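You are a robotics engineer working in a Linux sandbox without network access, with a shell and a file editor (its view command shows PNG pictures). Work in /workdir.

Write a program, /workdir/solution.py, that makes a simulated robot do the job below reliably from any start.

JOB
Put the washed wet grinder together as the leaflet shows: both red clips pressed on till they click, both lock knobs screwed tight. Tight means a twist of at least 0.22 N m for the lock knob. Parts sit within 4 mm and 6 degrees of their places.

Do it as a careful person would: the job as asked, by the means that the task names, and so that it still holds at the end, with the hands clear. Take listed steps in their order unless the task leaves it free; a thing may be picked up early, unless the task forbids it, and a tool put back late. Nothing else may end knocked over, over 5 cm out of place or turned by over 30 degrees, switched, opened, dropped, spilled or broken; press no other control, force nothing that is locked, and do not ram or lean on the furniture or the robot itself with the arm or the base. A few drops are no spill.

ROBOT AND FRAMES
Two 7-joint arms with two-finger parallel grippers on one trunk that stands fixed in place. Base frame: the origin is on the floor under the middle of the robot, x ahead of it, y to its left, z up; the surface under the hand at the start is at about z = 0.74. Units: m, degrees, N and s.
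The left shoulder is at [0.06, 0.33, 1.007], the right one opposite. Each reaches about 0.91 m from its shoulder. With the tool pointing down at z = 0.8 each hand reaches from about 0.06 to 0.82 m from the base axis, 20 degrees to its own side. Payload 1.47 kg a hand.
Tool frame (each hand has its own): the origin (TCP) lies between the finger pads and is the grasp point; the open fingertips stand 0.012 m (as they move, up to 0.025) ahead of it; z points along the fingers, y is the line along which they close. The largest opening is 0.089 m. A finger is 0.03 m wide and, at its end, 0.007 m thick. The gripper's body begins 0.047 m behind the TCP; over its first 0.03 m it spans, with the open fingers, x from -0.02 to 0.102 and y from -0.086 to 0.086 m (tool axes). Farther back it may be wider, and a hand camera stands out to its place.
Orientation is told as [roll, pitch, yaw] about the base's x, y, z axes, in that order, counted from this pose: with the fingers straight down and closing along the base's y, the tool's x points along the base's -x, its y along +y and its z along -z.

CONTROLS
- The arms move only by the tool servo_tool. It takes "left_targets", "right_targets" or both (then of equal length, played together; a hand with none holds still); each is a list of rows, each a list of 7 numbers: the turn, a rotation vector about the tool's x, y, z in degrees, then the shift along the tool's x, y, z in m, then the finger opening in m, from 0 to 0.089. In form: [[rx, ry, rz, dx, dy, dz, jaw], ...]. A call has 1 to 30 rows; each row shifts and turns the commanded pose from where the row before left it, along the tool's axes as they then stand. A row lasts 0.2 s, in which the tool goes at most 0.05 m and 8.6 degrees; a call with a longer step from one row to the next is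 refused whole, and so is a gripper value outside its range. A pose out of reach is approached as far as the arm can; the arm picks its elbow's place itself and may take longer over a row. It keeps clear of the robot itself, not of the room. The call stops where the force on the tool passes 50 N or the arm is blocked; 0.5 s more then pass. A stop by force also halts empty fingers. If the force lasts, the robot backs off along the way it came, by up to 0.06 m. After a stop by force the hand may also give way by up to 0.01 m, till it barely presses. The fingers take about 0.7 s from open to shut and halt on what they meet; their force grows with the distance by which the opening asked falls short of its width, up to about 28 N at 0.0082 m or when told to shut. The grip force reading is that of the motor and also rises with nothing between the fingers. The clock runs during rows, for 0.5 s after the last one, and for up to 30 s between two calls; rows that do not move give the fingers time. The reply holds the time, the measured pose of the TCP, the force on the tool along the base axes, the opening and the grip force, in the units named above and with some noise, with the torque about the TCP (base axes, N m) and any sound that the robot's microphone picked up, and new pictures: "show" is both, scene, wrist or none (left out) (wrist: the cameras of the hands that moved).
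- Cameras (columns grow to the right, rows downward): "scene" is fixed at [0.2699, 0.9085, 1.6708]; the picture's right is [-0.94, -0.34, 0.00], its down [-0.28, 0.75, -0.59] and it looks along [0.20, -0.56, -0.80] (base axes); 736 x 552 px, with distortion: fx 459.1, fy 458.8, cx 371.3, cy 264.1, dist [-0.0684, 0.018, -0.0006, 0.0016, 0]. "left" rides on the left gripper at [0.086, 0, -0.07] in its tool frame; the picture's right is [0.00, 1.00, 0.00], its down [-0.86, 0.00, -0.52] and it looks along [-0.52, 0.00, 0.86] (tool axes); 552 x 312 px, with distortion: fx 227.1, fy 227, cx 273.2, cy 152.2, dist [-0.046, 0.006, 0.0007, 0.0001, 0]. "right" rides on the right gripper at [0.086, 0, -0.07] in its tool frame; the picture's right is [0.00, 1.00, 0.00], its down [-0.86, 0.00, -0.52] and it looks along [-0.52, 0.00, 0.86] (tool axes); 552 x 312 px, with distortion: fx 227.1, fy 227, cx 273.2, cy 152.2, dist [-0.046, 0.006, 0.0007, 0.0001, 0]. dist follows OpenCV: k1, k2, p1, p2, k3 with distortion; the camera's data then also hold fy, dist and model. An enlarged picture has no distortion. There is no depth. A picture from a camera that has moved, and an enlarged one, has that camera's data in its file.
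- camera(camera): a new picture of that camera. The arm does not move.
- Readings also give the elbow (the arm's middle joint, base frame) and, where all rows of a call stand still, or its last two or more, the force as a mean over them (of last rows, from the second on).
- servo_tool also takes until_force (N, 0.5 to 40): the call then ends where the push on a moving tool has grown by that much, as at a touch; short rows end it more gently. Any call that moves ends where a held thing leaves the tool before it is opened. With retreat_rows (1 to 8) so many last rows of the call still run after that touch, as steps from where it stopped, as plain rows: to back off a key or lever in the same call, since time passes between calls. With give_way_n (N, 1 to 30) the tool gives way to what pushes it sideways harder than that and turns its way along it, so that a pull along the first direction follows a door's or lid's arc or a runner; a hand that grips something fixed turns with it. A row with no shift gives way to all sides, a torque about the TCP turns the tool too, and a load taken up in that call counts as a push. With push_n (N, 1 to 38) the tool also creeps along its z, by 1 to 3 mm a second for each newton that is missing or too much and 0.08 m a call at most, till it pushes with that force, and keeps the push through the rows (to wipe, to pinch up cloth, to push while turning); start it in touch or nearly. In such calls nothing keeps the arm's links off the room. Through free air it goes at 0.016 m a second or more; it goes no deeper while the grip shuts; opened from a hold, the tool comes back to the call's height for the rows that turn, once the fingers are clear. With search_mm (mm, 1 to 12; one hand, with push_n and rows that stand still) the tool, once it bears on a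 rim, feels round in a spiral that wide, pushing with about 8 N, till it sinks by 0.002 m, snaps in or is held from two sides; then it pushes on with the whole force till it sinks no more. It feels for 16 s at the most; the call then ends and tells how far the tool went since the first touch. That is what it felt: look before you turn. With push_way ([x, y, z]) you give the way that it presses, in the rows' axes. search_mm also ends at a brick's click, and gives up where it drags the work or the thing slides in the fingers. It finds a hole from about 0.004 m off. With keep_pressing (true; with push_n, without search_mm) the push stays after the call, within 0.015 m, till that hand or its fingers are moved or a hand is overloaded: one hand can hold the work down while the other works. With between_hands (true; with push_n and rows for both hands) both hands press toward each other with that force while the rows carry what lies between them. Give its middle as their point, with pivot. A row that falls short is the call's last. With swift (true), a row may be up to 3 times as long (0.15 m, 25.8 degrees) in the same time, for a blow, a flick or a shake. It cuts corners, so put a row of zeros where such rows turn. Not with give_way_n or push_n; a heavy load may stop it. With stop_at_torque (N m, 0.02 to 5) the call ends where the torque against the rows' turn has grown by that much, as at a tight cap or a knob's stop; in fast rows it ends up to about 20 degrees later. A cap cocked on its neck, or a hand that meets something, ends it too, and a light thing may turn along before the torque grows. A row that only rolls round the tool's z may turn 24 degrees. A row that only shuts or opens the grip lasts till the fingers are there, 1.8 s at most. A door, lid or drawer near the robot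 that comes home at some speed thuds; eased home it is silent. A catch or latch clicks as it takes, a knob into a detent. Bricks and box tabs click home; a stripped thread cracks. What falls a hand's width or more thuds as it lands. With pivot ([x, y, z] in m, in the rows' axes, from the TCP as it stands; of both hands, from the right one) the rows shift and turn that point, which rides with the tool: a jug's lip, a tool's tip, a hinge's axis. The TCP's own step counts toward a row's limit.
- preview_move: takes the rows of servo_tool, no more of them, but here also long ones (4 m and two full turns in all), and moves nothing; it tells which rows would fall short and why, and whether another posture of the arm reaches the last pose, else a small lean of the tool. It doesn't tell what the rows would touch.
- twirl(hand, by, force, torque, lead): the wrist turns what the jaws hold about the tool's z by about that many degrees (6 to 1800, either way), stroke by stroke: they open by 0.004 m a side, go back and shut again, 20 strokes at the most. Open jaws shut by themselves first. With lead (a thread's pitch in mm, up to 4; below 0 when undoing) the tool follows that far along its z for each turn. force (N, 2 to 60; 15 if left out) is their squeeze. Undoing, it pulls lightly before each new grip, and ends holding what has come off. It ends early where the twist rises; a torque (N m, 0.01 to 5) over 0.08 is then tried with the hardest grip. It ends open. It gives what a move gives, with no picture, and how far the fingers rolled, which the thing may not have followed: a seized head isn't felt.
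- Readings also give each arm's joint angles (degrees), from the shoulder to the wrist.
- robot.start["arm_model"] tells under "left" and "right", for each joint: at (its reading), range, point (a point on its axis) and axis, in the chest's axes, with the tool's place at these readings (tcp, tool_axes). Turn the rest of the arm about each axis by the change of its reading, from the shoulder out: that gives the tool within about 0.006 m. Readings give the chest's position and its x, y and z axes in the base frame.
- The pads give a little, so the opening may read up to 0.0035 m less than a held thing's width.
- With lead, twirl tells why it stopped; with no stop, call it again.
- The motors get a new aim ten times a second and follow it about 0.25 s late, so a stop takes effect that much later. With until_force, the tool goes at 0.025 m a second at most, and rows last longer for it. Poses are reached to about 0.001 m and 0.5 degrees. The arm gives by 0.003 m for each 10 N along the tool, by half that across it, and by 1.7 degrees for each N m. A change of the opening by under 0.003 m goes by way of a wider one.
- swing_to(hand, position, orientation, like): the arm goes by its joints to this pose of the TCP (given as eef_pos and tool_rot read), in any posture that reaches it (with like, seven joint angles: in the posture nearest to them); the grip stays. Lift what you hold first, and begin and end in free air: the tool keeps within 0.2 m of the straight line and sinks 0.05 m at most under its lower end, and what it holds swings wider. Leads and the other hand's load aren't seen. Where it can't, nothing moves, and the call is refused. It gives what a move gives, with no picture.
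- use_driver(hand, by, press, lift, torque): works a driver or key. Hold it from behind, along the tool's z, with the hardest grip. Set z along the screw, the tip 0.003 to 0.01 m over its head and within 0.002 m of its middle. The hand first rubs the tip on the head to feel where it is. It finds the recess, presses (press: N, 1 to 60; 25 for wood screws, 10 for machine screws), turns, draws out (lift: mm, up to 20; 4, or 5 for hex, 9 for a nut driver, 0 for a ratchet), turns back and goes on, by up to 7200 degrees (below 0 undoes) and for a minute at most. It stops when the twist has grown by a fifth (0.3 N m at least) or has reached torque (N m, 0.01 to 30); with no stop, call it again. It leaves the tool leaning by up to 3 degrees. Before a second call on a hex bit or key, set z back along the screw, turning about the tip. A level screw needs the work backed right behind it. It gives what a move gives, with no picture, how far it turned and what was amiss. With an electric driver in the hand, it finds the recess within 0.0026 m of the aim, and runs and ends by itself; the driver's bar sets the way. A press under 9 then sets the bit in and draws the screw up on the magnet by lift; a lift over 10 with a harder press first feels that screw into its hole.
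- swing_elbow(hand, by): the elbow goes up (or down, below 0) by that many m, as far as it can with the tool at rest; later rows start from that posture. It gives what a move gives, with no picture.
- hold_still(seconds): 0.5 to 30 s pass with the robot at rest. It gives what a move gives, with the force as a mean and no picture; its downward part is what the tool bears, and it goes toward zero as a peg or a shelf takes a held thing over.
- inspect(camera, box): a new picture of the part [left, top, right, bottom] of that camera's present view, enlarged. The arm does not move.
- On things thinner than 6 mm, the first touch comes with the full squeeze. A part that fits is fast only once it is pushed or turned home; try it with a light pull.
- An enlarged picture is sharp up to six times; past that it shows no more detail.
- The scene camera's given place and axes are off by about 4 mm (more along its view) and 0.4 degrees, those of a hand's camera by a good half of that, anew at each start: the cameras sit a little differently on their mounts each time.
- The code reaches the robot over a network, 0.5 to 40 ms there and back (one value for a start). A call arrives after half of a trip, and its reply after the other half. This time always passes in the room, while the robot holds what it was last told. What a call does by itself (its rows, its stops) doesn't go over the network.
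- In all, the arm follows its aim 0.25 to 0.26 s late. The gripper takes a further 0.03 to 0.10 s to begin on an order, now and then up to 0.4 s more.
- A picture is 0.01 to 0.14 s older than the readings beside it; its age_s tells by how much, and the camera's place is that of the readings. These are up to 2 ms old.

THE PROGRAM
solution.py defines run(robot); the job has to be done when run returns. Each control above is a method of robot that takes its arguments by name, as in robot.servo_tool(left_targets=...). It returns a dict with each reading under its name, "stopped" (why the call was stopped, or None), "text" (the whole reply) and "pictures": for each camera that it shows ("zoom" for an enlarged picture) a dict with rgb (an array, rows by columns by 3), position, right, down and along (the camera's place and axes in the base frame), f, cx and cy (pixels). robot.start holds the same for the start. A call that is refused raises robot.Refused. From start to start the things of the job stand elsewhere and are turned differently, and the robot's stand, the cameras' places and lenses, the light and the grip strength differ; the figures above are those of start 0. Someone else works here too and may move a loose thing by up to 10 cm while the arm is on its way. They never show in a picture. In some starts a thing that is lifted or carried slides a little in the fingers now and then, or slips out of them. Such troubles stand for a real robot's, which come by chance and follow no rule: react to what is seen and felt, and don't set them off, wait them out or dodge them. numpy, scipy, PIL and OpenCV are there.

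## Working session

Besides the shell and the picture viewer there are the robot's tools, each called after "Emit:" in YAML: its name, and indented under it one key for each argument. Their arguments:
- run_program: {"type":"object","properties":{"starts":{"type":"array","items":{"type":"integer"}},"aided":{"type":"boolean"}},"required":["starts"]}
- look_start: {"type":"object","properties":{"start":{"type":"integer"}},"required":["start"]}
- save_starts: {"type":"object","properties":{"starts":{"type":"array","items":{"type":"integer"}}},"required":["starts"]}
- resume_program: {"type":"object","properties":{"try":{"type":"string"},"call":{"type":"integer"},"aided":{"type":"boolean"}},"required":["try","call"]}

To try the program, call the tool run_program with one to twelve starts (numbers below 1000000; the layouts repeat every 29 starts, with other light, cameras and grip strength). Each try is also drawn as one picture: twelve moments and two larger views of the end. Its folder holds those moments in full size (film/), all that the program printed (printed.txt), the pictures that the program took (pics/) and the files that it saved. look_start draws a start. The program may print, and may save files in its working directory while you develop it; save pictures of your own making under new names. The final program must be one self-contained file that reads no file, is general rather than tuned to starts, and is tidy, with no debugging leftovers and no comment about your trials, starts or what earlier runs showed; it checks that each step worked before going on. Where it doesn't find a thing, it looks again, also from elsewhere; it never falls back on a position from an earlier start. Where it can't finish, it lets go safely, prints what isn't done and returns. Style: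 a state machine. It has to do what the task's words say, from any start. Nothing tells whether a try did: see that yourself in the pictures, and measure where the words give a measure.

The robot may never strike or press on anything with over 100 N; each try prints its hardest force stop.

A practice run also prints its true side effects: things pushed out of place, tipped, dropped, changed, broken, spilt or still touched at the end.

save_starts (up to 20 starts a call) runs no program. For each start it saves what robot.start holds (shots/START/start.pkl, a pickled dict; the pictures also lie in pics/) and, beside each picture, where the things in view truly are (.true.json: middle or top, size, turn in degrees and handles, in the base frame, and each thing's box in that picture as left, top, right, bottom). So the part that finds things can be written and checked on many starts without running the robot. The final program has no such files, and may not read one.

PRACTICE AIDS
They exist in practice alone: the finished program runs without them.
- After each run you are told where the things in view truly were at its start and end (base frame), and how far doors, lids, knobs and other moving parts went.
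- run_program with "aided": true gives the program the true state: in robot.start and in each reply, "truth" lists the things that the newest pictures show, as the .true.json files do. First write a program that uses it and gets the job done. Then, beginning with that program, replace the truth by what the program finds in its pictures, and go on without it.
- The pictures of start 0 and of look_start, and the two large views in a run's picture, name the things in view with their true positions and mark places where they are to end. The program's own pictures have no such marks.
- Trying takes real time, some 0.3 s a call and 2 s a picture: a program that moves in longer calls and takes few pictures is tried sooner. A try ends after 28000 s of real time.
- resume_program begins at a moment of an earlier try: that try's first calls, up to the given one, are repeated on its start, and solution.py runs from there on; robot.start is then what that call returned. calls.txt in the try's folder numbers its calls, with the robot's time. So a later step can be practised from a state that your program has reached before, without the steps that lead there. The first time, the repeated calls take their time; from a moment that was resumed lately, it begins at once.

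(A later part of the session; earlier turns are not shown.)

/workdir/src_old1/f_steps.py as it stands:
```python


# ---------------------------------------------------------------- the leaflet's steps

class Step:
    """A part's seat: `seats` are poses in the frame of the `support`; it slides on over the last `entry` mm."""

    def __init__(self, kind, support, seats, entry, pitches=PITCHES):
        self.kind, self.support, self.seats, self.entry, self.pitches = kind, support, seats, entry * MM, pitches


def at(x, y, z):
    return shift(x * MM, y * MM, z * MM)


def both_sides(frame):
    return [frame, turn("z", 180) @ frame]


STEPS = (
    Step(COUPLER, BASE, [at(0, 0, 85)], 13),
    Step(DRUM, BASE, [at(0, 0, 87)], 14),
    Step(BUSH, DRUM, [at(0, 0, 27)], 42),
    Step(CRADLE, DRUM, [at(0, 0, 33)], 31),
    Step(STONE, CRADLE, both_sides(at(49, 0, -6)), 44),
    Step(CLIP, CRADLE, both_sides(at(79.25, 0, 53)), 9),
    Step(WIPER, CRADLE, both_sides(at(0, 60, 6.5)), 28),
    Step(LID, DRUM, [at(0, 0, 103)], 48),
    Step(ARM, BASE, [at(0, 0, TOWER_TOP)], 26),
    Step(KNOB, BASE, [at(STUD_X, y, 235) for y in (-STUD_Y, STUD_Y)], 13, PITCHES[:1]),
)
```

```bash
cd /workdir; cat src/d_arm.py src/f_steps.py
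```

```text
# ---------------------------------------------------------------- the arms

WIDE = 0.089
CAMERA = pose((0.0856, 0, -0.07), np.array([[0, 1, 0], [-0.8558, 0, -0.5173], [-0.5173, 0, 0.8558]]).T)


class Setback(Exception):
    """Something didn't go as it should."""


class Hand:
    """One arm: its readings, its kinematics and its moves."""

    def __init__(self, rig, side):
        self.rig, self.side = rig, side
        start = rig.robot.start
        model = start["arm_model"][side]
        chest = pose(start["chest position"], np.array(start["chest axes"]).T)
        self.home = np.radians(model["at"])
        self.limits = np.radians(model["range"])
        self.pivots = apply(chest, model["point"])
        self.axes = unit(np.array(model["axis"]) @ chest[:3, :3].T)
        self.crosses = np.array([np.cross(np.eye(3), axis) for axis in self.axes])
        self.rest = chest @ pose(model["tcp"], Rotation.from_matrix(np.array(model["tool_axes"]).T).as_matrix())
        self.shoulder = self.pivots[1]
        self.mount = np.eye(4)
        self.jaw = WIDE
        self.bias = np.zeros(3)
        self.load = None
        self.calibrated = False
        self.park = tool_pose((0.33, 0.55 if side == "left" else -0.33, TABLE + 0.36), 180)
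        self.command = np.eye(4)
        self.lens = self.as_view(start["pictures"][side])
        self.command = self.tool

    # readings

    def reading(self, name):
        return self.rig.reply[f"{self.side}_{name}"]

    @property
    def tool(self):
        roll, pitch, yaw = self.reading("tool_rot")
        return tool_pose(self.reading("eef_pos") + self.bias, yaw, pitch, roll)

    @property
    def joints(self):
        return np.radians(self.reading("joint angles"))

    @property
    def width(self):
        return self.reading("grip_width")

    @property
    def force(self):
        return np.array(self.reading("contact_force"))

    # kinematics

    def chain(self, joints):
        """The joints' pivots and axes, and the tool's pose."""
        change = (joints - self.home)[:, None, None]
        turns = np.eye(3) + np.sin(change) * self.crosses + (1 - np.cos(change)) * self.crosses @ self.crosses
        axes, offset = np.eye(3), np.zeros(3)
        pivots, directions = np.zeros((7, 3)), np.zeros((7, 3))
        for i in range(7):
            pivots[i], directions[i] = axes @ self.pivots[i] + offset, axes @ self.axes[i]
            axes = axes @ turns[i]
            offset = pivots[i] - axes @ self.pivots[i]
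        return pivots, directions, pose(offset, axes) @ self.rest

    def solve(self, goal, joints, level_elbow=False):
        """The joint angles for a tool pose that are nearest to those given, or None."""
        joints = joints.copy()
        for count in range(30):
            pivots, axes, tool = self.chain(joints)
            error = np.r_[goal[:3, 3] - tool[:3, 3], 0.25 * cv2.Rodrigues(goal[:3, :3] @ tool[:3, :3].T)[0][:, 0]]
            jacobian = np.c_[cross(axes, tool[:3, 3] - pivots), 0.25 * axes].T
            back = jacobian.T @ np.linalg.inv(jacobian @ jacobian.T + 1e-4 * np.eye(6))
            untwist = -joints[2] * np.eye(7)[2] * (level_elbow and count < 15)
            swivel = untwist - back @ (jacobian @ untwist)
            if np.linalg.norm(error) < 1e-3 and np.abs(swivel).max() < 0.02:
                free = (joints[:6] > self.limits[:6, 0] + 0.1) & (joints[:6] < self.limits[:6, 1] - 0.1)
                return joints if free.all() and np.linalg.norm(pivots[5] - self.shoulder) < 0.645 else None
            step = back @ error + swivel
            joints += step * min(1.0, 0.5 / np.abs(step).max())
        return None

    def posture(self, goal):
        """Joint angles for a tool pose with the elbow up, or None."""
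        x, y, z = goal[:3, 3] - 0.247 * goal[:3, 2] - self.shoulder
        if math.hypot(x, y, z) > 0.73:
            return None
        joints = np.array([math.atan2(y, x) * self.axes[0, 2], 0.3, 0.0, 1.2, 0.0, 0.9, 0.0])
        _, axes, tool = self.chain(joints)
        joints[6] = math.atan2(cross(tool[:3, 0], goal[:3, 0]) @ axes[6], tool[:3, 0] @ goal[:3, 0])
        joints = self.solve(goal, joints, level_elbow=True)
        if joints is None:
            return None
        joints[6] = wrap(joints[6], 2 * np.pi)
        return joints if abs(joints[6]) < math.radians(160) else None

    def levelled(self, joints):
        """The same tool pose with the elbow up; None if the elbow is about there already."""
        pivots, _, tool = self.chain(joints)
        level = self.solve(tool, joints, level_elbow=True)
        if level is None:
            level = self.posture(tool)
        return level if level is not None and np.linalg.norm(self.chain(level)[0][3] - pivots[3]) > 0.05 else None

    def links(self, joints):
        """Points along the middle of the arm, from the elbow to the gripper."""
        pivots, axes, tool = self.chain(joints)
        knee = apply(tool, [0, 0, -0.247])
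        lines = [(pivots[2], pivots[3], 2), (pivots[3], pivots[5], 10), (pivots[5], knee, 3),
                 (knee, apply(tool, [0, 0, -0.19]), 3)]
        lines += [(pivots[i] - 0.03 * axes[i], pivots[i] + 0.03 * axes[i], 2) for i in (3, 5)]
        return np.concatenate([np.linspace(a, b, count) for a, b, count in lines])

    def outline(self, joints):
        """Like links, with the gripper and its camera."""
        gripper = [[0, 0, -0.12], [0, 0.035, -0.05], [0, -0.035, -0.05], [0, 0, -0.02], [0.055, 0, -0.09]]
        return np.r_[self.links(joints), apply(self.chain(joints)[2], gripper)]

    def sweep(self, goal, goal_joints, bulge=0.0):
        """Poses from the present one to the goal, round the shoulder, the wrist turning the way its range allows."""
        ends = []
        for frame, joints in ((self.tool, self.joints), (goal, goal_joints)):
            x, y, z = frame[:3, 3] - self.shoulder
            yaw, pitch, roll = Rotation.from_matrix(frame[:3, :3] @ TOOL_DOWN).as_euler("ZYX", degrees=True)
            pivots = self.chain(joints)[0]
            forearm = pivots[5] - pivots[3]
            spin = math.degrees(math.atan2(forearm[1], forearm[0]) + joints[6] * self.axes[6, 2]) + 180
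            ends.append(np.array([math.hypot(x, y), math.atan2(y, x), z, spin + wrap(yaw - spin), pitch, roll]))
        first, change = ends[0], ends[1] - ends[0]
        length = math.hypot(change[0], (first[0] + change[0] / 2) * change[1], change[2], 2 * bulge)
        poses = []
        for share in np.linspace(0, 1, 2 + int(max(length / 0.02, np.abs(change[3:]).sum() / 10))):
            radius, bearing, z, *angles = first + share * change
            radius += bulge * math.sin(math.pi * share)
            poses.append(tool_pose(self.shoulder + [radius * math.cos(bearing), radius * math.sin(bearing), z], *angles))
        return poses

    # moves

    def servo(self, rows, **options):
        """Play rows. The joints land a little beside the commanded pose, so that pose is tracked by a running mean."""
        rows = [[float(value) for value in row] for row in rows]
        reply = self.rig.call("servo_tool", **{f"{self.side}_targets": rows}, **options)
        for row in rows:
            self.command = self.command @ pose(row[3:6], rotation(np.radians(row[:3])))
        if reply["stopped"] or distance(self.command, self.tool) > 3 * MM or angle_between(self.command, self.tool) > 1:
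            self.command = self.tool
        elif np.any(np.array(rows)[:, :6]):
            self.command = between(self.command, self.tool, 0.3)
        return reply

    def use(self, control, **arguments):
        reply = self.rig.call(control, hand=self.side, **arguments)
        self.command = self.tool
        return reply

    def rows_along(self, poses, pace, spin=8.0):
        """Rows through the poses from the present one; `pace` is the longest step, eased at both ends."""
        poses = [self.command] + list(poses)
        costs = [max(distance(a, b) / pace, angle_between(a, b) / spin, 1e-6) for a, b in zip(poses, poses[1:])]
        marks = np.r_[0, np.cumsum(costs)]
        steps = np.ones(max(1, math.ceil(marks[-1])))
        if pace > 0.012 and len(steps) > 1:
            steps = np.r_[0.5, np.ones(max(0, math.ceil(marks[-1] - 1.25))), 0.55, 0.2]
        rows, last = [], poses[0]
        for mark in np.cumsum(steps) / steps.sum() * marks[-1]:
            i = min(int(np.searchsorted(marks, mark)), len(poses) - 1)
            here = between(poses[i - 1], poses[i], (mark - marks[i - 1]) / costs[i - 1])
            step, last = inverse(last) @ here, here
            rows.append([*np.degrees(rotation_vector(step)), *step[:3, 3], self.jaw])
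        return rows

    def follow(self, poses, pace=0.045, spin=8.0, **options):
        """Go through the poses; tells why the move ended early, or None."""
        rows = self.rows_along(poses, pace, spin)
        for first in range(0, len(rows), 30):
            reply = self.servo(rows[first:first + 30], **options)
            if reply["stopped"] or "out of reach" in reply["text"]:
                return reply["stopped"] or "the arm fell short"
        return None

    def go(self, poses, pace=0.045, spin=8.0, **options):
        stopped = self.follow(poses, pace, spin, **options)
        if stopped:
            raise Setback(stopped)

    def feel(self, poses, pace, force):
        """Go through the poses till something is touched; tells whether it was."""
        stopped = self.follow(poses, pace, until_force=force)
        if stopped and "force" not in stopped:
            raise Setback(stopped)
        return bool(stopped)

    def press_down(self, force, rows, **options):
        way = [float(value) for value in -self.tool[2, :3]]
        self.servo([[0] * 6 + [self.jaw]] * rows, push_n=force, push_way=way, **options)
        self.command = self.tool

    def wait(self, rows=1):
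        self.servo([[0] * 6 + [self.jaw]] * rows)

    def raise_elbow(self):
        if self.levelled(self.joints) is not None:
            self.use("swing_elbow", by=0.15)

    def set_jaw(self, opening):
        self.jaw = float(np.clip(opening, 0, WIDE))
        return self.servo([[0] * 6 + [self.jaw]])

    # the camera

    def aim(self, point, range_, spin, outward):
        """The tool pose from which the camera looks straight at the point; the tool leans `outward` of the shoulder."""
        x, y, _ = point - self.shoulder
        frame = turn("z", math.degrees(math.atan2(y, x))) @ turn("y", -outward) @ tool_pose((0, 0, 0), spin)
        return shift(*(point - apply(frame @ CAMERA, [0, 0, range_]))) @ frame

    def as_view(self, picture):
        view = View(picture, self.mount)
        view.tool = view.stated @ inverse(CAMERA)
        change = view.tool[:3, 3] - self.tool[:3, 3]
        self.bias, self.command = self.bias + change, shift(*change) @ self.command
        view.screens = [(finger_shape(self.width, 1.2), view.tool)]
        return view

    def picture(self):
        return self.as_view(self.rig.call("camera", camera=self.side)["pictures"][self.side])

    def close_up(self, points):
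        """An enlarged picture of the points, or None if they are out of view."""
        lens = self.lens
        local = apply(inverse(self.tool @ CAMERA @ self.mount), points)
        pixels = np.stack(lens.pixels(*local[local[:, 2] > 0.02].T), -1)
        if not len(pixels):
            return None
        size = np.array([lens.width, lens.height])
        low, high = np.clip(pixels.min(0), 0, size), np.clip(pixels.max(0), 0, size)
        if (high - low).min() < 3:
            return None
        half = size / 2 * np.clip(((high - low) / size).max(), 1 / 6, 1)
        centre = np.clip((low + high) / 2, half, size - half)
        box = [int(value) for value in np.round(np.r_[centre - half, centre + half])]
        return self.as_view(self.rig.call("inspect", camera=self.side, box=box)["pictures"]["zoom"])


class Rig:
    """The robot, with its latest readings."""

    def __init__(self, robot):
        self.robot, self.reply, self.sounds = robot, robot.start, []
        self.hands = self.left, self.right = Hand(self, "left"), Hand(self, "right")

    def other(self, hand):
        return self.right if hand is self.left else self.left

    def call(self, control, **arguments):
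        try:
            reply = getattr(self.robot, control)(**arguments)
        except self.robot.Refused as refusal:
            raise Setback(f"{control} was refused: {refusal}") from refusal
        self.reply = {**self.reply, **reply}
        self.sounds += [line for line in reply["text"].splitlines() if line.startswith("heard")]
        return reply


# ---------------------------------------------------------------- the leaflet's steps

class Step:
    """A part's `seats` are poses in the frame of its `support`.

    It slides on over the last `entry` mm, of which the last `thread` mm are screwed."""

    def __init__(self, kind, support, seats, entry, thread=0):
        self.kind, self.support, self.seats, self.entry, self.thread = kind, support, seats, entry * MM, thread * MM
        self.pitches = PITCHES[:1] if thread else PITCHES


def both_sides(frame):
    return [frame, turn("z", 180) @ frame]


STEPS = (
    Step(COUPLER, BASE, [at(0, 0, 85)], 13),
    Step(DRUM, BASE, [at(0, 0, 87)], 8),
    Step(BUSH, DRUM, [at(0, 0, 27)], 42),
    Step(CRADLE, DRUM, [at(0, 0, 33)], 31),
    Step(STONE, CRADLE, both_sides(at(49, 0, -6)), 44),
    Step(CLIP, CRADLE, both_sides(at(79.25, 0, 53)), 9),
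    Step(WIPER, CRADLE, both_sides(at(0, 60, 7.4)), 27),
    Step(LID, DRUM, [at(0, 0, 103)], 48),
    Step(ARM, BASE, [at(0, 0, TOWER_TOP)], 26),
    Step(KNOB, BASE, [at(STUD_X, y, 235) for y in (-STUD_Y, STUD_Y)], 13, 8),
)
```

```bash
cd /workdir; cat src/e_bench.py
```

```text
# ---------------------------------------------------------------- room to move

LINK_RADIUS = 0.06
SIDE_ROOM = 0.47


class Bench:
    """What stands on the worktop, and the ways round it."""

    def __init__(self, rig):
        self.rig = rig
        self.things = [Thing(PEDESTAL, shift(*hand.shoulder[:2], TABLE)) for hand in rig.hands]
        self.extent = None

    def all(self, kind):
        return [thing for thing in self.things if thing.kind is kind]

    def one(self, kind):
        return self.all(kind)[0]

    def loose(self, *kinds):
        return [thing for thing in self.things if thing.kind in (kinds or HANDLES) and not thing.support]

    def missing(self):
        return [kind for kind in LARGE + SMALL if len(self.all(kind)) < kind.count]

    def correct(self, thing, frame):
        """Take a new pose for a thing, and for all that is fitted on it."""
        change = frame @ inverse(thing.frame)
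        for rider in self.things:
            if rider.support is thing:
                self.correct(rider, change @ rider.frame)
        thing.frame = frame

    def screens(self, *skip):
        return [(thing.kind.bulk, thing.frame) for thing in self.things if thing not in skip]

    def gap(self, points, skip=(), cap=0.04):
        """The least distance from the points to any thing, or to the side of the work space."""
        low, high = points.min(0), points.max(0)
        side = min([-SIDE_ROOM] + [thing.middle[1] - 0.17 for thing in self.things if thing.kind is not PEDESTAL])
        gaps = [cap, low[1] - side]
        for thing in self.things:
            middle, size = thing.middle, np.linalg.norm(thing.kind.high - thing.kind.middle) + cap
            if thing not in skip and (low < middle + size).all() and (high > middle - size).all():
                gaps.append(thing.gap(points, cap))
        return min(gaps)

    def arm_fits(self, hand, joints, other_joints):
        """Whether the arm's links keep off the things and the other arm."""
        links = hand.links(joints)
        apart = np.linalg.norm(hand.outline(joints)[:, None] - self.rig.other(hand).outline(other_joints), axis=2)
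        skip = self.all(PEDESTAL) + [hand.load]
        return (apart.min() > 2 * LINK_RADIUS + 0.02 and links[:, 0].min() > -0.2
                and self.gap(links, skip, 0.1) > LINK_RADIUS)

    def body(self, hand):
        """Points on the hand and on what it holds, in the tool's frame."""
        parts = list(hand_points(round(hand.width / MM)))
        if hand.load:
            parts.append(apply(hand.load.in_hand, hand.load.kind.bulk.point))
        return np.concatenate(parts)

    def arch(self, hand, poses, margin):
        """The poses, lifted like a taut string over what stands in the way, and over any loose part wherever it is."""
        body = self.body(hand)
        floor = max([TABLE] + [thing.top for thing in self.loose() if thing is not hand.load]) + 0.015
        heights = []
        for frame in poses:
            points = apply(frame, body)
            least = max(0.0, floor - points[:, 2].min())
            lift = next((lift for lift in np.arange(least, 0.45, 0.012)
                         if self.gap(points + lift * UP, [hand.load]) >= margin), None)
            if lift is None:
                return None
            heights.append(frame[2, 3] + lift)
        lifted = [height > frame[2, 3] for height, frame in zip(heights, poses)]
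        heights = [max([heights[i]] + [heights[k] for k in (i - 1, i + 1) if 0 <= k < len(poses) and lifted[k]])
                   for i in range(len(poses))]
        for i, k in itertools.combinations(range(len(poses)), 2):
            heights[i:k + 1] = np.maximum(heights[i:k + 1], np.linspace(heights[i], heights[k], k + 1 - i))
        return [raised(frame, height - frame[2, 3]) for height, frame in zip(heights, poses)] + [poses[-1]]

    def legs(self, hand, poses):
        """The poses, cut where the elbow has to be swung up again; None if the arm can't follow them."""
        joints, other_joints, legs = hand.joints, self.rig.other(hand).joints, [[]]
        for count, frame in enumerate(poses):
            joints = hand.solve(frame, joints)
            if joints is None or abs(joints[6]) > max(math.radians(171), abs(hand.joints[6])):
                return None
            if count > 1 and not self.arm_fits(hand, joints, other_joints):
                return None
            legs[-1].append(frame)
            level = hand.levelled(joints) if count % 3 == 2 and count < len(poses) - 3 else None
            if level is not None:
                joints = level
                legs.append([])
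        return legs

    def route(self, hand, goal):
        """A clear way for the hand to the goal, in legs, or None."""
        goal_joints = hand.posture(goal)
        if goal_joints is None:
            return None
        for margin, bulge in itertools.product((0.03, 0.014), (0.0, -0.08, 0.07, -0.16)):
            poses = self.arch(hand, hand.sweep(goal, goal_joints, bulge), margin)
            legs = poses and self.legs(hand, poses)
            if legs:
                return legs
        return None

    def travel(self, hand, goal):
        """Take the hand to the goal; tells whether there was a way."""
        if distance(hand.tool, goal) < 3 * MM and angle_between(hand.tool, goal) < 1:
            return True
        hand.raise_elbow()
        legs = self.route(hand, goal)
        for poses in legs or ():
            hand.go(poses, 0.035 if hand.load else 0.048, 7.0 if hand.load else 8.4)
            hand.raise_elbow()
        return bool(legs)

    def make_way(self, hand):
        """Park the hand that isn't about to work."""
        other = self.rig.other(hand)
        if not self.travel(other, other.park):
            raise Setback(f"the {other.side} hand has no way to its resting place")


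# ---------------------------------------------------------------- grips

class Handle:
    """Where a part is gripped (mm, its own frame): the fingers shut across `width` at `centres`.

    They reach down to `lowest`; `yaws` are the ways the tool may face."""

    def __init__(self, width, centres, lowest, yaws):
        self.width, self.centres, self.lowest, self.yaws = width * MM, np.array(centres) * MM, lowest * MM, yaws

    def grips(self, pitch):
        """Poses of the tool in the part's frame."""
        grips = []
        for centre, yaw in itertools.product(self.centres, self.yaws):
            frame = tool_pose(centre, yaw, pitch)
            corners = apply(frame, [[x, 0, tip_reach(self.width)] for x in (-0.015, 0.015)])
            grips.append(frame @ shift(z=(corners[:, 2].min() - self.lowest) / -frame[2, 2]))
        return grips


ANY_WAY = range(0, 360, 15)
HANDLES = {
    COUPLER: Handle(56, [(0, 0, 8)], 2.5, ANY_WAY),
    DRUM: Handle(6, [(-100.5, 0, 100)], 74, (90, 270)),
    BUSH: Handle(22, [(0, 0, 7)], 2.5, ANY_WAY),
    CRADLE: Handle(20, [(0, 0, 85)], 68, ANY_WAY),
    STONE: Handle(56, [(0, 0, 28)], 21.5, (0, 180)),
    CLIP: Handle(27, [(-3, 0, 10), (3, 0, 10)], 4.5, (0, 180)),
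    WIPER: Handle(17.6, [(0, -3, 33)], 20, (90, 270)),
    LID: Handle(39, [(0, 0, 18)], 12, ANY_WAY),
    ARM: Handle(40, [(105, 0, 7), (80, 0, 7)], 2.5, (0, 180)),
    KNOB: Handle(32, [(0, 0, 14)], 6, ANY_WAY),
}
PITCHES = ((0,), (12, -12), (24, -24), (34, -34))
IMPOSSIBLE = math.inf
RELEASE = 0.008
HANGING = 58.0


def alike(kind, frame):
    """The poses in which a part looks the same."""
    return [frame @ turn("z", angle) for angle in range(0, 360, kind.period or 15)]


class Move:
    """One part taken by one hand from where it lies to a target pose."""

    def __init__(self, cost, hand, thing, grip, opening, target):
        self.cost, self.hand, self.thing, self.grip, self.opening, self.target = cost, hand, thing, grip, opening, target
        self.origin = thing.frame


def cheapest(moves):
    return min(filter(None, moves), key=lambda move: move.cost, default=None)


class Planner:
    """Chooses hands, grips and places."""

    def __init__(self, bench):
        self.bench, self.rig = bench, bench.rig
        self.parked = {hand: hand.posture(hand.park) for hand in self.rig.hands}
        self.failed = []

    def arm_cost(self, hand, tool, rise):
        cost = 0.0
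        for frame in (tool, raised(tool, rise)):
            joints = hand.posture(frame)
            if joints is None or not self.bench.arm_fits(hand, joints, self.parked[self.rig.other(hand)]):
                return IMPOSSIBLE
            degrees = np.abs(np.degrees(joints))
            cost = max(cost, (max(0, degrees[6] - 120) / 30) ** 2 + (max(0, degrees[3] - 158) / 12) ** 2
                       + (max(0, 58 - degrees[3]) / 14) ** 2 + (max(0, degrees[4] - 50) / 30) ** 2)
        return cost

    def hand_cost(self, tool, openings, thing, frame):
        """The cost of how near the hand comes to things, with `thing` standing at `frame`, and of a poor view."""
        tips, rest = (apply(tool, np.concatenate(points))
                      for points in zip(*(hand_points(round(opening / MM)) for opening in openings)))
        tips, rest = (np.r_[points, points + 0.018 * UP] for points in (tips, rest))
        tip_gap = self.bench.gap(tips, [thing], 0.012)
        rest_gap = min(self.bench.gap(rest, [thing], 0.02), Thing(thing.kind, frame).gap(apply(tool, PALM), 0.02),
                       rest[:, 2].min() - TABLE)
        if tip_gap < 1.2 * MM or rest_gap < 3.5 * MM or tips[:, 2].min() < TABLE + 1.5 * MM:
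            return IMPOSSIBLE
        slant = 180 - lean(tool @ CAMERA)
        return (max(0, 0.01 - tip_gap) / 0.005) ** 2 + (max(0, 0.016 - rest_gap) / 0.007) ** 2 + max(0, slant - 35) / 15

    def history_cost(self, hand, tool):
        """Grips like those that have failed cost more."""
        return sum(3 for other, tried in self.failed if other is hand and angle_between(tool, tried) < 40)

    def pick_cost(self, hand, thing, grip):
        """The cost of taking the thing with this grip, and the best opening."""
        tool, width = thing.frame @ grip, HANDLES[thing.kind].width
        cost = self.arm_cost(hand, tool, 0.12) + self.history_cost(hand, tool)
        if cost == IMPOSSIBLE:
            return cost, None
        return min((cost + extra + self.hand_cost(tool, (width, width + spare), thing, thing.frame), width + spare)
                   for spare, extra in ((0.018, 0.0), (0.009, 0.6)))

    def put_cost(self, hand, thing, grip, target, rise):
        tool, width = target @ grip, HANDLES[thing.kind].width
        cost = self.arm_cost(hand, tool, rise)
        return cost if cost == IMPOSSIBLE else cost + self.hand_cost(tool, (width, width + RELEASE), thing, target)

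    def best_move(self, hands, thing, targets, rise, pitches=PITCHES):
        """The best way to take the thing to any of the target poses, or None; `hands` maps each to its cost."""
        best, least = None, IMPOSSIBLE
        for tier, group in enumerate(pitches):
            for hand, pitch in itertools.product(hands, group):
                start = 0.8 * tier + hands[hand]
                if start >= least:
                    continue
                picks = [(*self.pick_cost(hand, thing, grip), grip) for grip in HANDLES[thing.kind].grips(pitch)]
                puts = {}
                for cost, opening, grip in sorted(picks, key=lambda pick: pick[0]):
                    for target in targets:
                        if start + cost < least:
                            key = tuple(np.round(target @ grip, 3).flat)
                            if key not in puts:
                                puts[key] = self.put_cost(hand, thing, grip, target, rise)
                            total = start + cost + puts[key] + angle_between(thing.frame, target) / 600
                            if total < least:
                                best, least = Move(total, hand, thing, grip, opening, target), total
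        return best

    def free_spots(self, thing):
        """Places among the parts with room round them, those in easy reach of both hands first."""
        low, high = self.bench.extent
        spots = [np.array([x, y, TABLE]) for x in np.arange(low[0] + 0.02, high[0], 0.025)
                 for y in np.arange(low[1], high[1], 0.025)]
        ring = np.c_[circle(thing.kind.radius, count=12), np.full(12, 0.005)]
        ring = np.r_[ring, ring * [0.5, 0.5, 1], [[0, 0, 0.005]]]
        ranked = []
        for spot in spots:
            room = self.bench.gap(spot + ring, [thing], 0.07)
            strain = sum((np.linalg.norm((spot - hand.shoulder)[:2]) - 0.48) ** 2 for hand in self.rig.hands)
            if room > 0.02 and spot[0] - thing.kind.radius > low[0] - 0.02:
                ranked.append((30 * strain + 20 * (0.07 - room), spot))
        kept = []
        for _, spot in sorted(ranked, key=lambda item: item[0]):
            if all(np.linalg.norm(spot - other) > 0.05 for other in kept):
                kept.append(spot)
        return kept

    def relay(self, fitters, thing, targets, rise, pitches):
        """A move to a free spot from which the thing can be taken on to a target, or None."""
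        kind, origin, best = thing.kind, thing.frame, None
        angles = range(0, kind.period, 45) if kind.period > 90 else [heading(origin)]
        for spot in self.free_spots(thing)[:8]:
            for staged in turned(kind, spot, angles):
                thing.frame = staged
                onward = self.best_move(fitters, thing, targets, rise, pitches[:2])
                thing.frame = origin
                if onward and (best is None or onward.cost < best.cost):
                    move = self.best_move(dict.fromkeys(self.rig.hands, 2.5), thing, alike(kind, staged), 0.05)
                    if move:
                        move.cost += onward.cost
                        best = cheapest([best, move])
            if best:
                return best
        return None

    def rolling_cost(self, hand, drum, frame, grip):
        """The cost of rolling the drum over its edge between standing at `frame` and hanging from the hand."""
        edge = apply(frame, [0.104, 0, -0.02])
        if edge[2] < TABLE:
            borne = edge[0] > self.bench.extent[0][0] - 0.02
        else:
            base = self.bench.one(BASE)
            borne = BASE.bulk.holds(apply(inverse(base.frame), [edge]), -0.011)[0]
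        cost = self.hand_cost(frame @ grip, (0.004, 0.024), drum, frame) if borne else IMPOSSIBLE
        for angle in np.linspace(0, HANGING, 4):
            if cost < IMPOSSIBLE:
                points = apply(tipped(frame, angle), DRUM.bulk.point)
                points = points[(points[:, 2] > frame[2, 3] + 0.025) | (edge[2] < TABLE)]
                gap = self.bench.gap(points, [drum, self.bench.one(COUPLER)], 0.025)
                cost += IMPOSSIBLE if angle and gap < 0.004 else ((0.025 - gap) / 0.02) ** 2
                cost += self.arm_cost(hand, tipped(frame, angle) @ grip, 0.1) / 4
        return cost

    def rolling_move(self, hands, drum, targets):
        """The drum is too heavy to be held level by friction, so it is rolled up, carried hanging and rolled down."""
        moves = []
        for hand, grip in itertools.product(hands, HANDLES[DRUM].grips(0)):
            ups = [(self.rolling_cost(hand, drum, frame, grip) + self.history_cost(hand, frame @ grip), frame)
                   for frame in alike(DRUM, drum.frame)]
            downs = [(self.rolling_cost(hand, drum, on_foot(target), grip), target) for target in targets]
            for (up, origin), (down, target) in itertools.product(ups, downs):
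                if up + down < IMPOSSIBLE:
                    moves.append(Move(up + down + angle_between(origin, target) / 200, hand, drum, grip, 0.024, target))
                    moves[-1].origin = origin
        return cheapest(moves)


def on_foot(target):
    """Where the drum would stand on its foot; on the coupler it sits a little higher."""
    return raised(target, -3 * MM) if target[2, 3] > TABLE + 0.04 else target
```

```bash
cd /workdir; cat src/g_eyes.py src/h_job.py; cat dev/hook.py dev/build.py
```

```text
# ---------------------------------------------------------------- finding and measuring

CUBE = np.array(list(itertools.product((-1, 1), repeat=3)))
SURE = 0.3


class Eyes:
    """Finds things and measures them with the cameras."""

    def __init__(self, bench):
        self.bench, self.rig = bench, bench.rig

    def zoom(self, hand, points, margin):
        return hand.close_up((np.asarray(points)[:, None] + margin * CUBE).reshape(-1, 3))

    def look_from(self, hand, point, range_, yaw, pitch):
        """Aim the camera at the point; tells whether the hand got there."""
        arrived = self.bench.travel(hand, hand.aim(point, range_, yaw, pitch))
        if arrived:
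            hand.wait(1)
        return arrived

    def calibrate(self, hand):
        """Measure the base from several sides, and with it how the camera sits on the hand."""
        base = self.bench.one(BASE)
        known = any(other.calibrated for other in self.rig.hands)
        drive, studs = apply(base.frame, [[0, 0, 0.09], [STUD_X * MM, 0, 0.235]])
        ring = apply(base.frame, np.c_[circle(108), np.full(48, 84)] * MM)
        pair = apply(base.frame, [[STUD_X * MM, y * MM, 0.235] for y in (-STUD_Y, STUD_Y)])
        self.bench.make_way(hand)
        hand.set_jaw(WIDE)
        views = []
        for point, range_, yaw, pitch in ((drive, 0.3, 180, 31), (drive, 0.25, 270, 0), (drive, 0.2, 180, 0),
                                          (drive, 0.28, 20, 10), (studs, 0.2, 20, 10), (studs, 0.2, 180, 20)):
            if self.look_from(hand, point, range_, yaw, pitch):
                views += [self.zoom(hand, [drive], 0.012), self.zoom(hand, ring, 0)] if point is drive else [
                    self.zoom(hand, pair, 0.022)]
        views = [view for view in views if view]
        if len(views) < (3 if known else 6):
            return False
        screens = self.bench.screens(base)
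        unsure = spread(0.2, 0.2, 0.1, 0.02, 0.02, 0.05) if known else spread(6, 6, 0.5, 0.1, 0.1, 2)
        frame = base.frame
        for reach in (5 * MM, 1.5 * MM):
            frame = fit(BASE.look, frame, views, unsure, reach, screens, mount_unsure=spread(3, 3, 3, 0.4, 0.4, 0.4))
        self.rating = [Match(view, BASE.look, frame, screens).quality() for view in views]
        hand.calibrated = np.median(self.rating) > SURE
        if not hand.calibrated:
            hand.mount[:] = np.eye(4)
        elif not known:
            base.frame = frame
        return hand.calibrated

    def relocate(self, hand, thing):
        """Measure a loose thing anew; tells whether it is still about where it was."""
        hand.wait(1)
        kind, screens = thing.kind, self.bench.screens(thing)
        view = self.zoom(hand, apply(thing.frame, kind.box), 0.012)
        if view is None:
            return False
        best = Sighting(view, kind, thing.frame, 3 * MM, screens)
        if best.score < 0.55:
            place = np.r_[thing.middle[:2], TABLE]
            best = best_first([best] + sight_near(view, kind, place, 0.012, screens))[0]
        self.rating = best.score
        if best.score > SURE:
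            thing.frame = nearest_alike(kind, best.frame, thing.frame)
        return best.score > SURE

    def search_round(self, hand, thing):
        """Look for a thing that is no longer where it was."""
        kind, screens = thing.kind, self.bench.screens(thing)
        for guess in sightings(hand.picture(), kind, np.r_[thing.middle[:2], TABLE], 0.14, screens)[:3]:
            if guess.score > 0.15:
                moved = Thing(kind, guess.frame)
                self.bench.things[self.bench.things.index(thing)] = moved
                found = self.relocate(hand, moved)
                self.bench.things[self.bench.things.index(moved)] = thing
                if found:
                    thing.frame = moved.frame
                    return True
        return False

    def measure_grip(self, hand, thing):
        """Where the thing is in the shut hand while it still stands."""
        hand.wait(1)
        view = self.zoom(hand, apply(thing.frame, thing.kind.box), 0.006)
        screens = self.bench.screens(thing)
        thing.frame = fit(thing.kind.look, thing.frame, [view], spread(3, 3, 0.1, 0.1, 0.1, 5), 2.5 * MM, screens,
                          pose(thing.middle))
        thing.in_hand = inverse(view.tool) @ thing.frame
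        self.rating = Match(view, thing.kind.look, thing.frame, screens).quality()

    def measure_slide(self, hand):
        """Allow for any slide of the held thing, which goes downward and round the pads; gives the view used."""
        thing, shape = hand.load, hand.load.kind.look
        hand.wait(1)
        view = self.zoom(hand, apply(hand.tool @ thing.in_hand, thing.kind.box), 0.012)
        held, screens = view.tool @ thing.in_hand, self.bench.screens(thing)
        across = view.tool[:3, 1]
        pads = shift(*apply(view.tool, [0, 0, 0.01])) @ turn("z", math.degrees(math.atan2(-across[0], across[1])))
        rated = [(Match(view, shape, held, screens).quality() + 0.03, held)]
        for drop, tilt in ((0, 0), (5, 0), (10, 0), (2, 10), (2, -10)):
            start = pads @ shift(z=-drop * MM) @ turn("y", tilt) @ inverse(pads) @ held
            frame = fit(shape, start, [view], spread(0.7, 0.3, 4, 0.5, 5, 2), 3 * MM, screens, pads)
            rated.append((Match(view, shape, frame, screens).quality() - 0.02 * bool(drop), frame))
            if max(quality for quality, _ in rated) > 0.55:
                break
        self.rating = [quality for quality, _ in rated]
        thing.frame = max(rated, key=lambda item: item[0])[1]
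        self.slide = inverse(pads) @ thing.frame @ inverse(held) @ pads
        thing.in_hand = inverse(view.tool) @ thing.frame
        return view

    def measure_support(self, hand, support, views=()):
        """Measure anew what the next part is to sit on."""
        views = [*views, self.zoom(hand, apply(support.frame, support.kind.box), 0)]
        screens = self.bench.screens(support)
        unsure = {BASE: spread(0.1, 0.1, 0, 0, 0, 0), DRUM: spread(1.5, 1.5, 0.3, 0.1, 0.1, 0),
                  CRADLE: spread(1, 1, 0.3, 0.5, 0.5, 8)}[support.kind]
        frame = fit(support.kind.look, support.frame, views, unsure, 3 * MM, screens)
        self.rating = [Match(view, support.kind.look, frame, screens).quality() for view in views]
        if support.kind is not BASE:
            support.frame = frame

    def measure_fitted(self, hand, thing):
        hand.wait(1)
        view = self.zoom(hand, apply(thing.frame, thing.kind.box), 0.008)
        screens = self.bench.screens(thing)
        thing.frame = fit(thing.kind.look, thing.frame, [view], spread(1.5, 1.5, 1.5, 1.5, 1.5, 5), 2.5 * MM, screens,
                          pose(thing.middle))
        self.rating = Match(view, thing.kind.look, thing.frame, screens).quality()


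def nearest_alike(kind, frame, like):
    """Of the poses in which the part looks as at `frame`, the one turned most nearly as `like`."""
    twist = heading(inverse(frame) @ like)
    return frame @ turn("z", twist - wrap(twist, kind.period) if kind.period else twist)


# ---------------------------------------------------------------- the job

class Job:
    """The state machine: each state is a method that returns the next one."""

    def __init__(self, robot):
        self.rig = Rig(robot)
        self.bench = Bench(self.rig)
        self.eyes = Eyes(self.bench)
        self.planner = Planner(self.bench)
        self.open_seats = [(step, seat) for step in STEPS for seat in step.seats]
        self.move = self.step = self.seat = None
        self.setbacks = 0

    def run(self, state):
        while state:
            state = state()

    def survey(self):
        return self.calibrate

    def calibrate(self):
        base = self.bench.one(BASE)
        for hand in sorted(self.rig.hands, key=lambda hand: np.linalg.norm(hand.shoulder - base.frame[:3, 3])):
            self.eyes.calibrate(hand)
        return self.choose

    def choose(self):
        """Plan the next part's way to its seat, if need be by way of a free spot."""
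        if not self.open_seats:
            return self.finish
        step = self.step = self.open_seats[0][0]
        support = self.bench.one(step.support)
        targets = [frame for owner, seat in self.open_seats if owner is step
                   for frame in alike(step.kind, support.frame @ seat)]
        loose = [thing for thing in self.bench.all(step.kind) if not thing.fitted]
        fitters = [hand for hand in self.rig.hands if hand.calibrated]
        rise = step.entry + HOVER
        moves = [self.planner.best_move(fitters, thing, targets, rise, step.pitches) for thing in loose]
        self.move = min(filter(None, moves), key=lambda move: move.cost, default=None)
        if self.move:
            self.seat = inverse(support.frame) @ self.move.target
        else:
            self.move, self.seat = self.planner.relay(fitters, loose[0], targets, rise, step.pitches), None
        return self.approach if self.move else None

    def approach(self):
        """Come over the part in two stages, measuring it at each."""
        hand, thing, grip = self.move.hand, self.move.thing, self.move.grip
        self.bench.make_way(hand)
        hand.set_jaw(self.move.opening)
        planned = thing.frame
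        clear = thing.top - TABLE - HANDLES[thing.kind].lowest + 0.012
        for rise in (clear + 0.06, clear):
            goal = raised(thing.frame @ grip, rise)
            if rise == clear:
                hand.go([goal], 0.02)
            elif not self.bench.travel(hand, goal):
                raise Halted("no way to the part")
            if not self.eyes.relocate(hand, thing) and not self.eyes.search_round(hand, thing):
                raise Halted("part lost")
            if distance(thing.frame, planned) > 0.01 or angle_between(thing.frame, planned) > 10:
                return self.choose
        return self.take

    def take(self):
        hand, thing = self.move.hand, self.move.thing
        goal = thing.frame @ self.move.grip
        hand.go([raised(goal, hand.tool[2, 3] - goal[2, 3] - 0.003), goal], 0.004, until_force=7)
        hand.set_jaw(0)
        if abs(hand.width + 0.001 - HANDLES[thing.kind].width) > 0.004:
            raise Halted("missed")
        self.eyes.measure_grip(hand, thing)
        hand.load = thing
        hand.go([raised(hand.tool, 0.025)], 0.01)
        return self.carry

    def holding_pose(self, target, rise=0.0):
        return raised(target @ inverse(self.move.thing.in_hand), rise)

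    def carry(self):
        entry = 0 if self.seat is None else self.step.entry
        if not self.bench.travel(self.move.hand, self.holding_pose(self.move.target, entry + HOVER)):
            raise Halted("no way")
        return self.align

    def align(self):
        hand = self.move.hand
        view = self.eyes.measure_slide(hand)
        if self.seat is not None:
            support = self.bench.one(self.step.support)
            self.eyes.measure_support(hand, support, [view])
            self.move.target = support.frame @ self.seat
        return self.insert

    def insert(self):
        hand = self.move.hand
        entry = 0 if self.seat is None else self.step.entry
        goal = self.holding_pose(self.move.target)
        for rise in (0.014, 0.009, 0.004):
            hand.go([raised(goal, entry + rise)], 0.006)
        hand.follow([raised(goal, -0.006)], 0.002, until_force=6)
        hand.wait()
        if self.seat is not None and self.step.kind is CLIP:
            return self.press
        if self.seat is not None and self.step.kind is KNOB:
            return self.screw
        return self.release

    def press(self):
        hand = self.move.hand
        hand.follow([raised(hand.tool, -0.02)], 0.001, until_force=20)
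        hand.wait()
        return self.release

    def screw(self):
        hand = self.move.hand
        for _ in range(3):
            hand.use("twirl", by=1800, force=20, torque=0.3, lead=1.25)
        return self.release

    def release(self):
        hand, thing = self.move.hand, self.move.thing
        thing.frame = hand.tool @ thing.in_hand
        hand.set_jaw(HANDLES[thing.kind].width + RELEASE)
        hand.load = None
        hand.go([raised(hand.tool, 0.06)], 0.012)
        return self.verify

    def verify(self):
        hand, thing = self.move.hand, self.move.thing
        if self.seat is None:
            thing.frame = self.move.target
            return self.choose
        support = self.bench.one(self.step.support)
        self.eyes.measure_fitted(hand, thing)
        entry = min((entry for entry in self.open_seats if entry[0] is self.step),
                    key=lambda entry: distance(entry[1], self.seat))
        self.open_seats.remove(entry)
        thing.frame = nearest_alike(thing.kind, thing.frame, support.frame @ entry[1])
        thing.fitted = True
        return self.choose

    def finish(self):
        for hand in self.rig.hands:
            self.bench.travel(hand, hand.park)
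        return None


HOVER = 0.022


# ======================================================= DEV HOOK
import pickle, time, base64, zlib, traceback
KINDS={k.name:k for k in (BASE,LEAFLET,COUPLER,DRUM,BUSH,CRADLE,STONE,CLIP,WIPER,LID,ARM,KNOB,PEDESTAL)}
LOG=open('log.txt','w');N=[0];VIEWS=[];TRUTH=[];STATES={}
def log(*a): print(*a,file=LOG,flush=True)
def f3(v,k=1000): return '['+' '.join(f'{x*k:.1f}' for x in v)+']'
def fp(F): return f3(F[:3,3]-[0,0,TABLE])+' h%.1f l%.1f'%(heading(F),lean(F))
def fd(F): return f3(F[:3,3])+f3(np.degrees(rotation_vector(F)),1)
def truth_frame(t):
    off={'grinder base':(0.045,0),'green wiper':(0.005,0.012),'lock arm':(0.0875,0),'leaflet':(0,0.0965)}.get(t['name'],(0,0))
    return shift(*t['centre'][:2],t['foot_top_z'][0])@turn('z',t['yaw'])@shift(-off[0],-off[1])
_call=Rig.call
def call(self,control,**a):
    N[0]+=1
    r=_call(self,control,**a)
    if r.get('truth'): TRUTH[:]=r['truth']
    side=a.get('hand') or ('left' if 'left_targets' in a else 'right' if 'right_targets' in a else None)
    if side:
        h=self.left if side=='left' else self.right
        opt={k:v for k,v in a.items() if not k.endswith('targets') and k!='hand'}
        n=len(a.get(side+'_targets',[]))
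        snd=[l for l in r['text'].split('\n') if not l.startswith(('left_','right_','clock','chest')) and 'joints allow a turn' not in l]
        log(f"  {N[0]} t{r.get('clock',0):.0f} {control[:5]} {side[0]} n{n} {opt or ''} p{f3(h.tool[:3,3]-[0,0,TABLE])} F{f3(h.force,1)} T{f3(h.reading('wrist_torque'),100)} w{h.width*1000:.1f} g{h.reading('gripper_force'):.0f} Q{f3(h.reading('joint angles'),1)} {' | '.join(snd)[:400]}")
    return r
Rig.call=call
_as_view=Hand.as_view
def as_view(self,pic):
    v=_as_view(self,pic)
    if N[0]:
        VIEWS.append(dict(n=N[0],side=self.side,pic={**{k:pic[k] for k in pic if k!='rgb'},'rgb':cv2.imencode('.png',pic['rgb'])[1]},mount=self.mount.copy(),width=self.width,truth=list(TRUTH)))
    return v
Hand.as_view=as_view
def snapshot(job,state):
    b=job.bench;mv=job.move;ix=lambda t:b.things.index(t) if t in b.things else None
    return dict(n=N[0],state=state.__name__,things=[(t.kind.name,{k:v for k,v in t.__dict__.items() if k!='kind'}) for t in b.things],area=getattr(b,'area',None),
        hands=[dict(mount=h.mount.copy(),command=h.command,bias=h.bias,jaw=h.jaw,calibrated=h.calibrated,load=ix(h.load)) for h in job.rig.hands],
        seats=[(STEPS.index(s),[i for i,x in enumerate(s.seats) if x is seat][0]) for s,seat in job.open_seats],step=STEPS.index(job.step) if job.step else None,seat=job.seat,
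        move=mv and dict(cost=mv.cost,hand=mv.hand.side,thing=ix(mv.thing),grip=mv.grip,opening=mv.opening,target=mv.target),
        eyes={k:v for k,v in job.eyes.__dict__.items() if k not in('bench','rig')},reply={k:v for k,v in job.rig.reply.items() if k not in('pictures','truth','arm_model')})
def restore(job,S):
    b=job.bench;b.things=[]
    for name,d in S['things']:
        t=Thing(KINDS[name],None);t.__dict__.update(d);b.things.append(t)
    b.area=S['area']
    for h,d in zip(job.rig.hands,S['hands']):
        h.mount[:]=d['mount'];h.bias=d['bias'];h.command=d['command'];h.jaw=d['jaw'];h.calibrated=d['calibrated'];h.load=None if d['load'] is None else b.things[d['load']]
    job.open_seats=[(STEPS[i],STEPS[i].seats[k]) for i,k in S['seats']];job.step=None if S['step'] is None else STEPS[S['step']];job.seat=S['seat']
    m=S['move']
    if m: job.move=Move(m['cost'],job.rig.left if m['hand']=='left' else job.rig.right,None if m['thing'] is None else b.things[m['thing']],m['grip'],m['opening'],m['target'])
    job.eyes.__dict__.update(S['eyes']);job.rig.reply={**job.rig.reply,**S['reply']};N[0]=S['n']
    return getattr(job,S['state'])
def wrap_log(cls,name,after):
    if not hasattr(cls,name): return
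    f=getattr(cls,name)
    def g(self,*a,**k):
        t0=time.process_time();r=f(self,*a,**k)
        try: log(f' {name} {time.process_time()-t0:.1f}s',after(self,r,*a))
        except Exception as e: log(' logfail',name,e)
        return r
    setattr(cls,name,g)
def vs_truth(thing):
    T=[t for t in TRUTH if t['name']==thing.kind.name]
    if not T: return ''
    t=min(T,key=lambda t:np.linalg.norm(t['centre']-thing.middle))
    return f"true {fp(truth_frame(t))} tilt{t['tilt']}"
R2=lambda e:np.round(getattr(e,'rating',0),2)
wrap_log(Eyes,'calibrate',lambda e,r,h:f"{r} {R2(e)} mount {fd(h.mount)} base {fp(e.bench.one(BASE).frame)} {vs_truth(e.bench.one(BASE))}")
wrap_log(Eyes,'relocate',lambda e,r,h,t:f"{r} {R2(e)} {fp(t.frame)} {vs_truth(t)}")
wrap_log(Eyes,'search_round',lambda e,r,h,t:f"{r} {R2(e)} {fp(t.frame)} {vs_truth(t)}")
wrap_log(Eyes,'measure_grip',lambda e,r,h,t:f"{R2(e)} {fp(t.frame)} {vs_truth(t)}")
wrap_log(Eyes,'measure_slide',lambda e,r,h:f"{R2(e)} slide {fd(e.slide)} at {fp(h.tool@h.load.in_hand)} {vs_truth(Thing(h.load.kind,h.tool@h.load.in_hand))}")
wrap_log(Eyes,'measure_support',lambda e,r,h,s,*a:f"{R2(e)} {fp(s.frame)} {vs_truth(s)}")
wrap_log(Eyes,'measure_fitted',lambda e,r,h,t:f"{R2(e)} {fp(t.frame)} {vs_truth(t)}")
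def aided_survey(job):
    from scipy.spatial import Delaunay
    b=job.bench
    b.things+=[Thing(KINDS[n],np.array(F)) for n,F in LAYOUTS[min(LAYOUTS,key=lambda k:layout_gap(job,k))]]
    P=np.array([t.middle[:2] for t in b.things if t.kind not in (PEDESTAL,LEAFLET)])
    G=(grid(0.9,0.02).reshape(-1,3)+[0.5,0,TABLE]);b.area=G[Delaunay(P).find_simplex(G[:,:2])>=0]
    return job.calibrate
def layout_gap(job,k):
    return sum(min([np.linalg.norm(np.array(F)[:2,3]-truth_frame(t)[:2,3]) for n,F in LAYOUTS[k] if n==t['name']]+[1]) for t in job.rig.robot.start['truth'] if t['name'] in KINDS)
def run(robot):
    if RESUME:
        start,S=pickle.loads(zlib.decompress(base64.b64decode(RESUME)))
        class Proxy:
            def __getattr__(s,k): return start if k=='start' else getattr(robot,k)
        job=Job(Proxy());state=restore(job,S)
    else:
        start={**robot.start,'pictures':{s:{**robot.start['pictures'][s],'rgb':np.zeros(robot.start['pictures'][s]['rgb'].shape,np.uint8)} for s in('left','right','scene')}}
        job=Job(robot);state=job.survey
    STATES['start']=start;t00=time.time()
    try:
        while state:
            name=state.__name__;STATES.setdefault('list',[]).append(snapshot(job,state))
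            if STOP and STOP(job,name): break
            t0=time.process_time();log(f'== {name} #{len(STATES["list"])-1} n{N[0]} real {time.time()-t00:.0f}')
            state=aided_survey(job) if name=='survey' and LAYOUTS else (job.attempt(state) if hasattr(job,'attempt') else state())
            mv=job.move
            if name=='choose' and mv: log(f" {time.process_time()-t0:.0f}s {mv.thing.kind.name} {mv.hand.side} cost {mv.cost:.1f} pitch {180-lean(mv.grip):.0f} {'RELAY' if job.seat is None else ''} from {fp(mv.thing.frame)} to {fp(mv.target)}")
            if name=='release': log(f" left at {fp(mv.thing.frame)} off {fd(inverse(mv.target)@mv.thing.frame)}")
    except Exception:
        log(traceback.format_exc());print(traceback.format_exc()[-600:])
    print('open seats',len(job.open_seats),'calls',N[0],'real',round(time.time()-t00))
    pickle.dump((STATES,VIEWS),open('z.pkl','wb'))
"""build.py [--aided] [--resume RUN IDX] [--stop EXPR] [--extra FILE]"""
import sys,glob,pickle,base64,zlib,os
a=sys.argv[1:]
src=''.join(open(f).read() for f in sorted(glob.glob('/workdir/src/[a-y]_*.py')))
if '--final' in a:
    open('/workdir/solution.py','w').write(src+open('/workdir/src/z_main.py').read());sys.exit()
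lay={}
if '--aided' in a:
    if not os.path.exists('/workdir/dev/layouts.pkl'):
        exec(open('/workdir/dev/off.py').read())
        pickle.dump({n:[(t.kind.name,t.frame.round(4).tolist()) for t in load(n)[1]] for n in range(15)},open('/workdir/dev/layouts.pkl','wb'))
    lay=pickle.load(open('/workdir/dev/layouts.pkl','rb'))
res=''
if '--resume' in a:
    run,idx=a[a.index('--resume')+1:][:2]
    ST,V=pickle.load(open(glob.glob(f'/workdir/runs/{run}*/z.pkl')[0],'rb'));S=ST['list'][int(idx)]
    res=base64.b64encode(zlib.compress(pickle.dumps((ST['start'],S)))).decode();print('resume at call',S['n'],S['state'])
stop='lambda job,name:'+a[a.index('--stop')+1] if '--stop' in a else 'None'
extra=open(a[a.index('--extra')+1]).read() if '--extra' in a else ''
open('/workdir/solution.py','w').write(src+open('/workdir/dev/hook.py').read()+f'\nLAYOUTS={lay!r}\nRESUME={res!r}\nSTOP={stop}\n'+extra)
```

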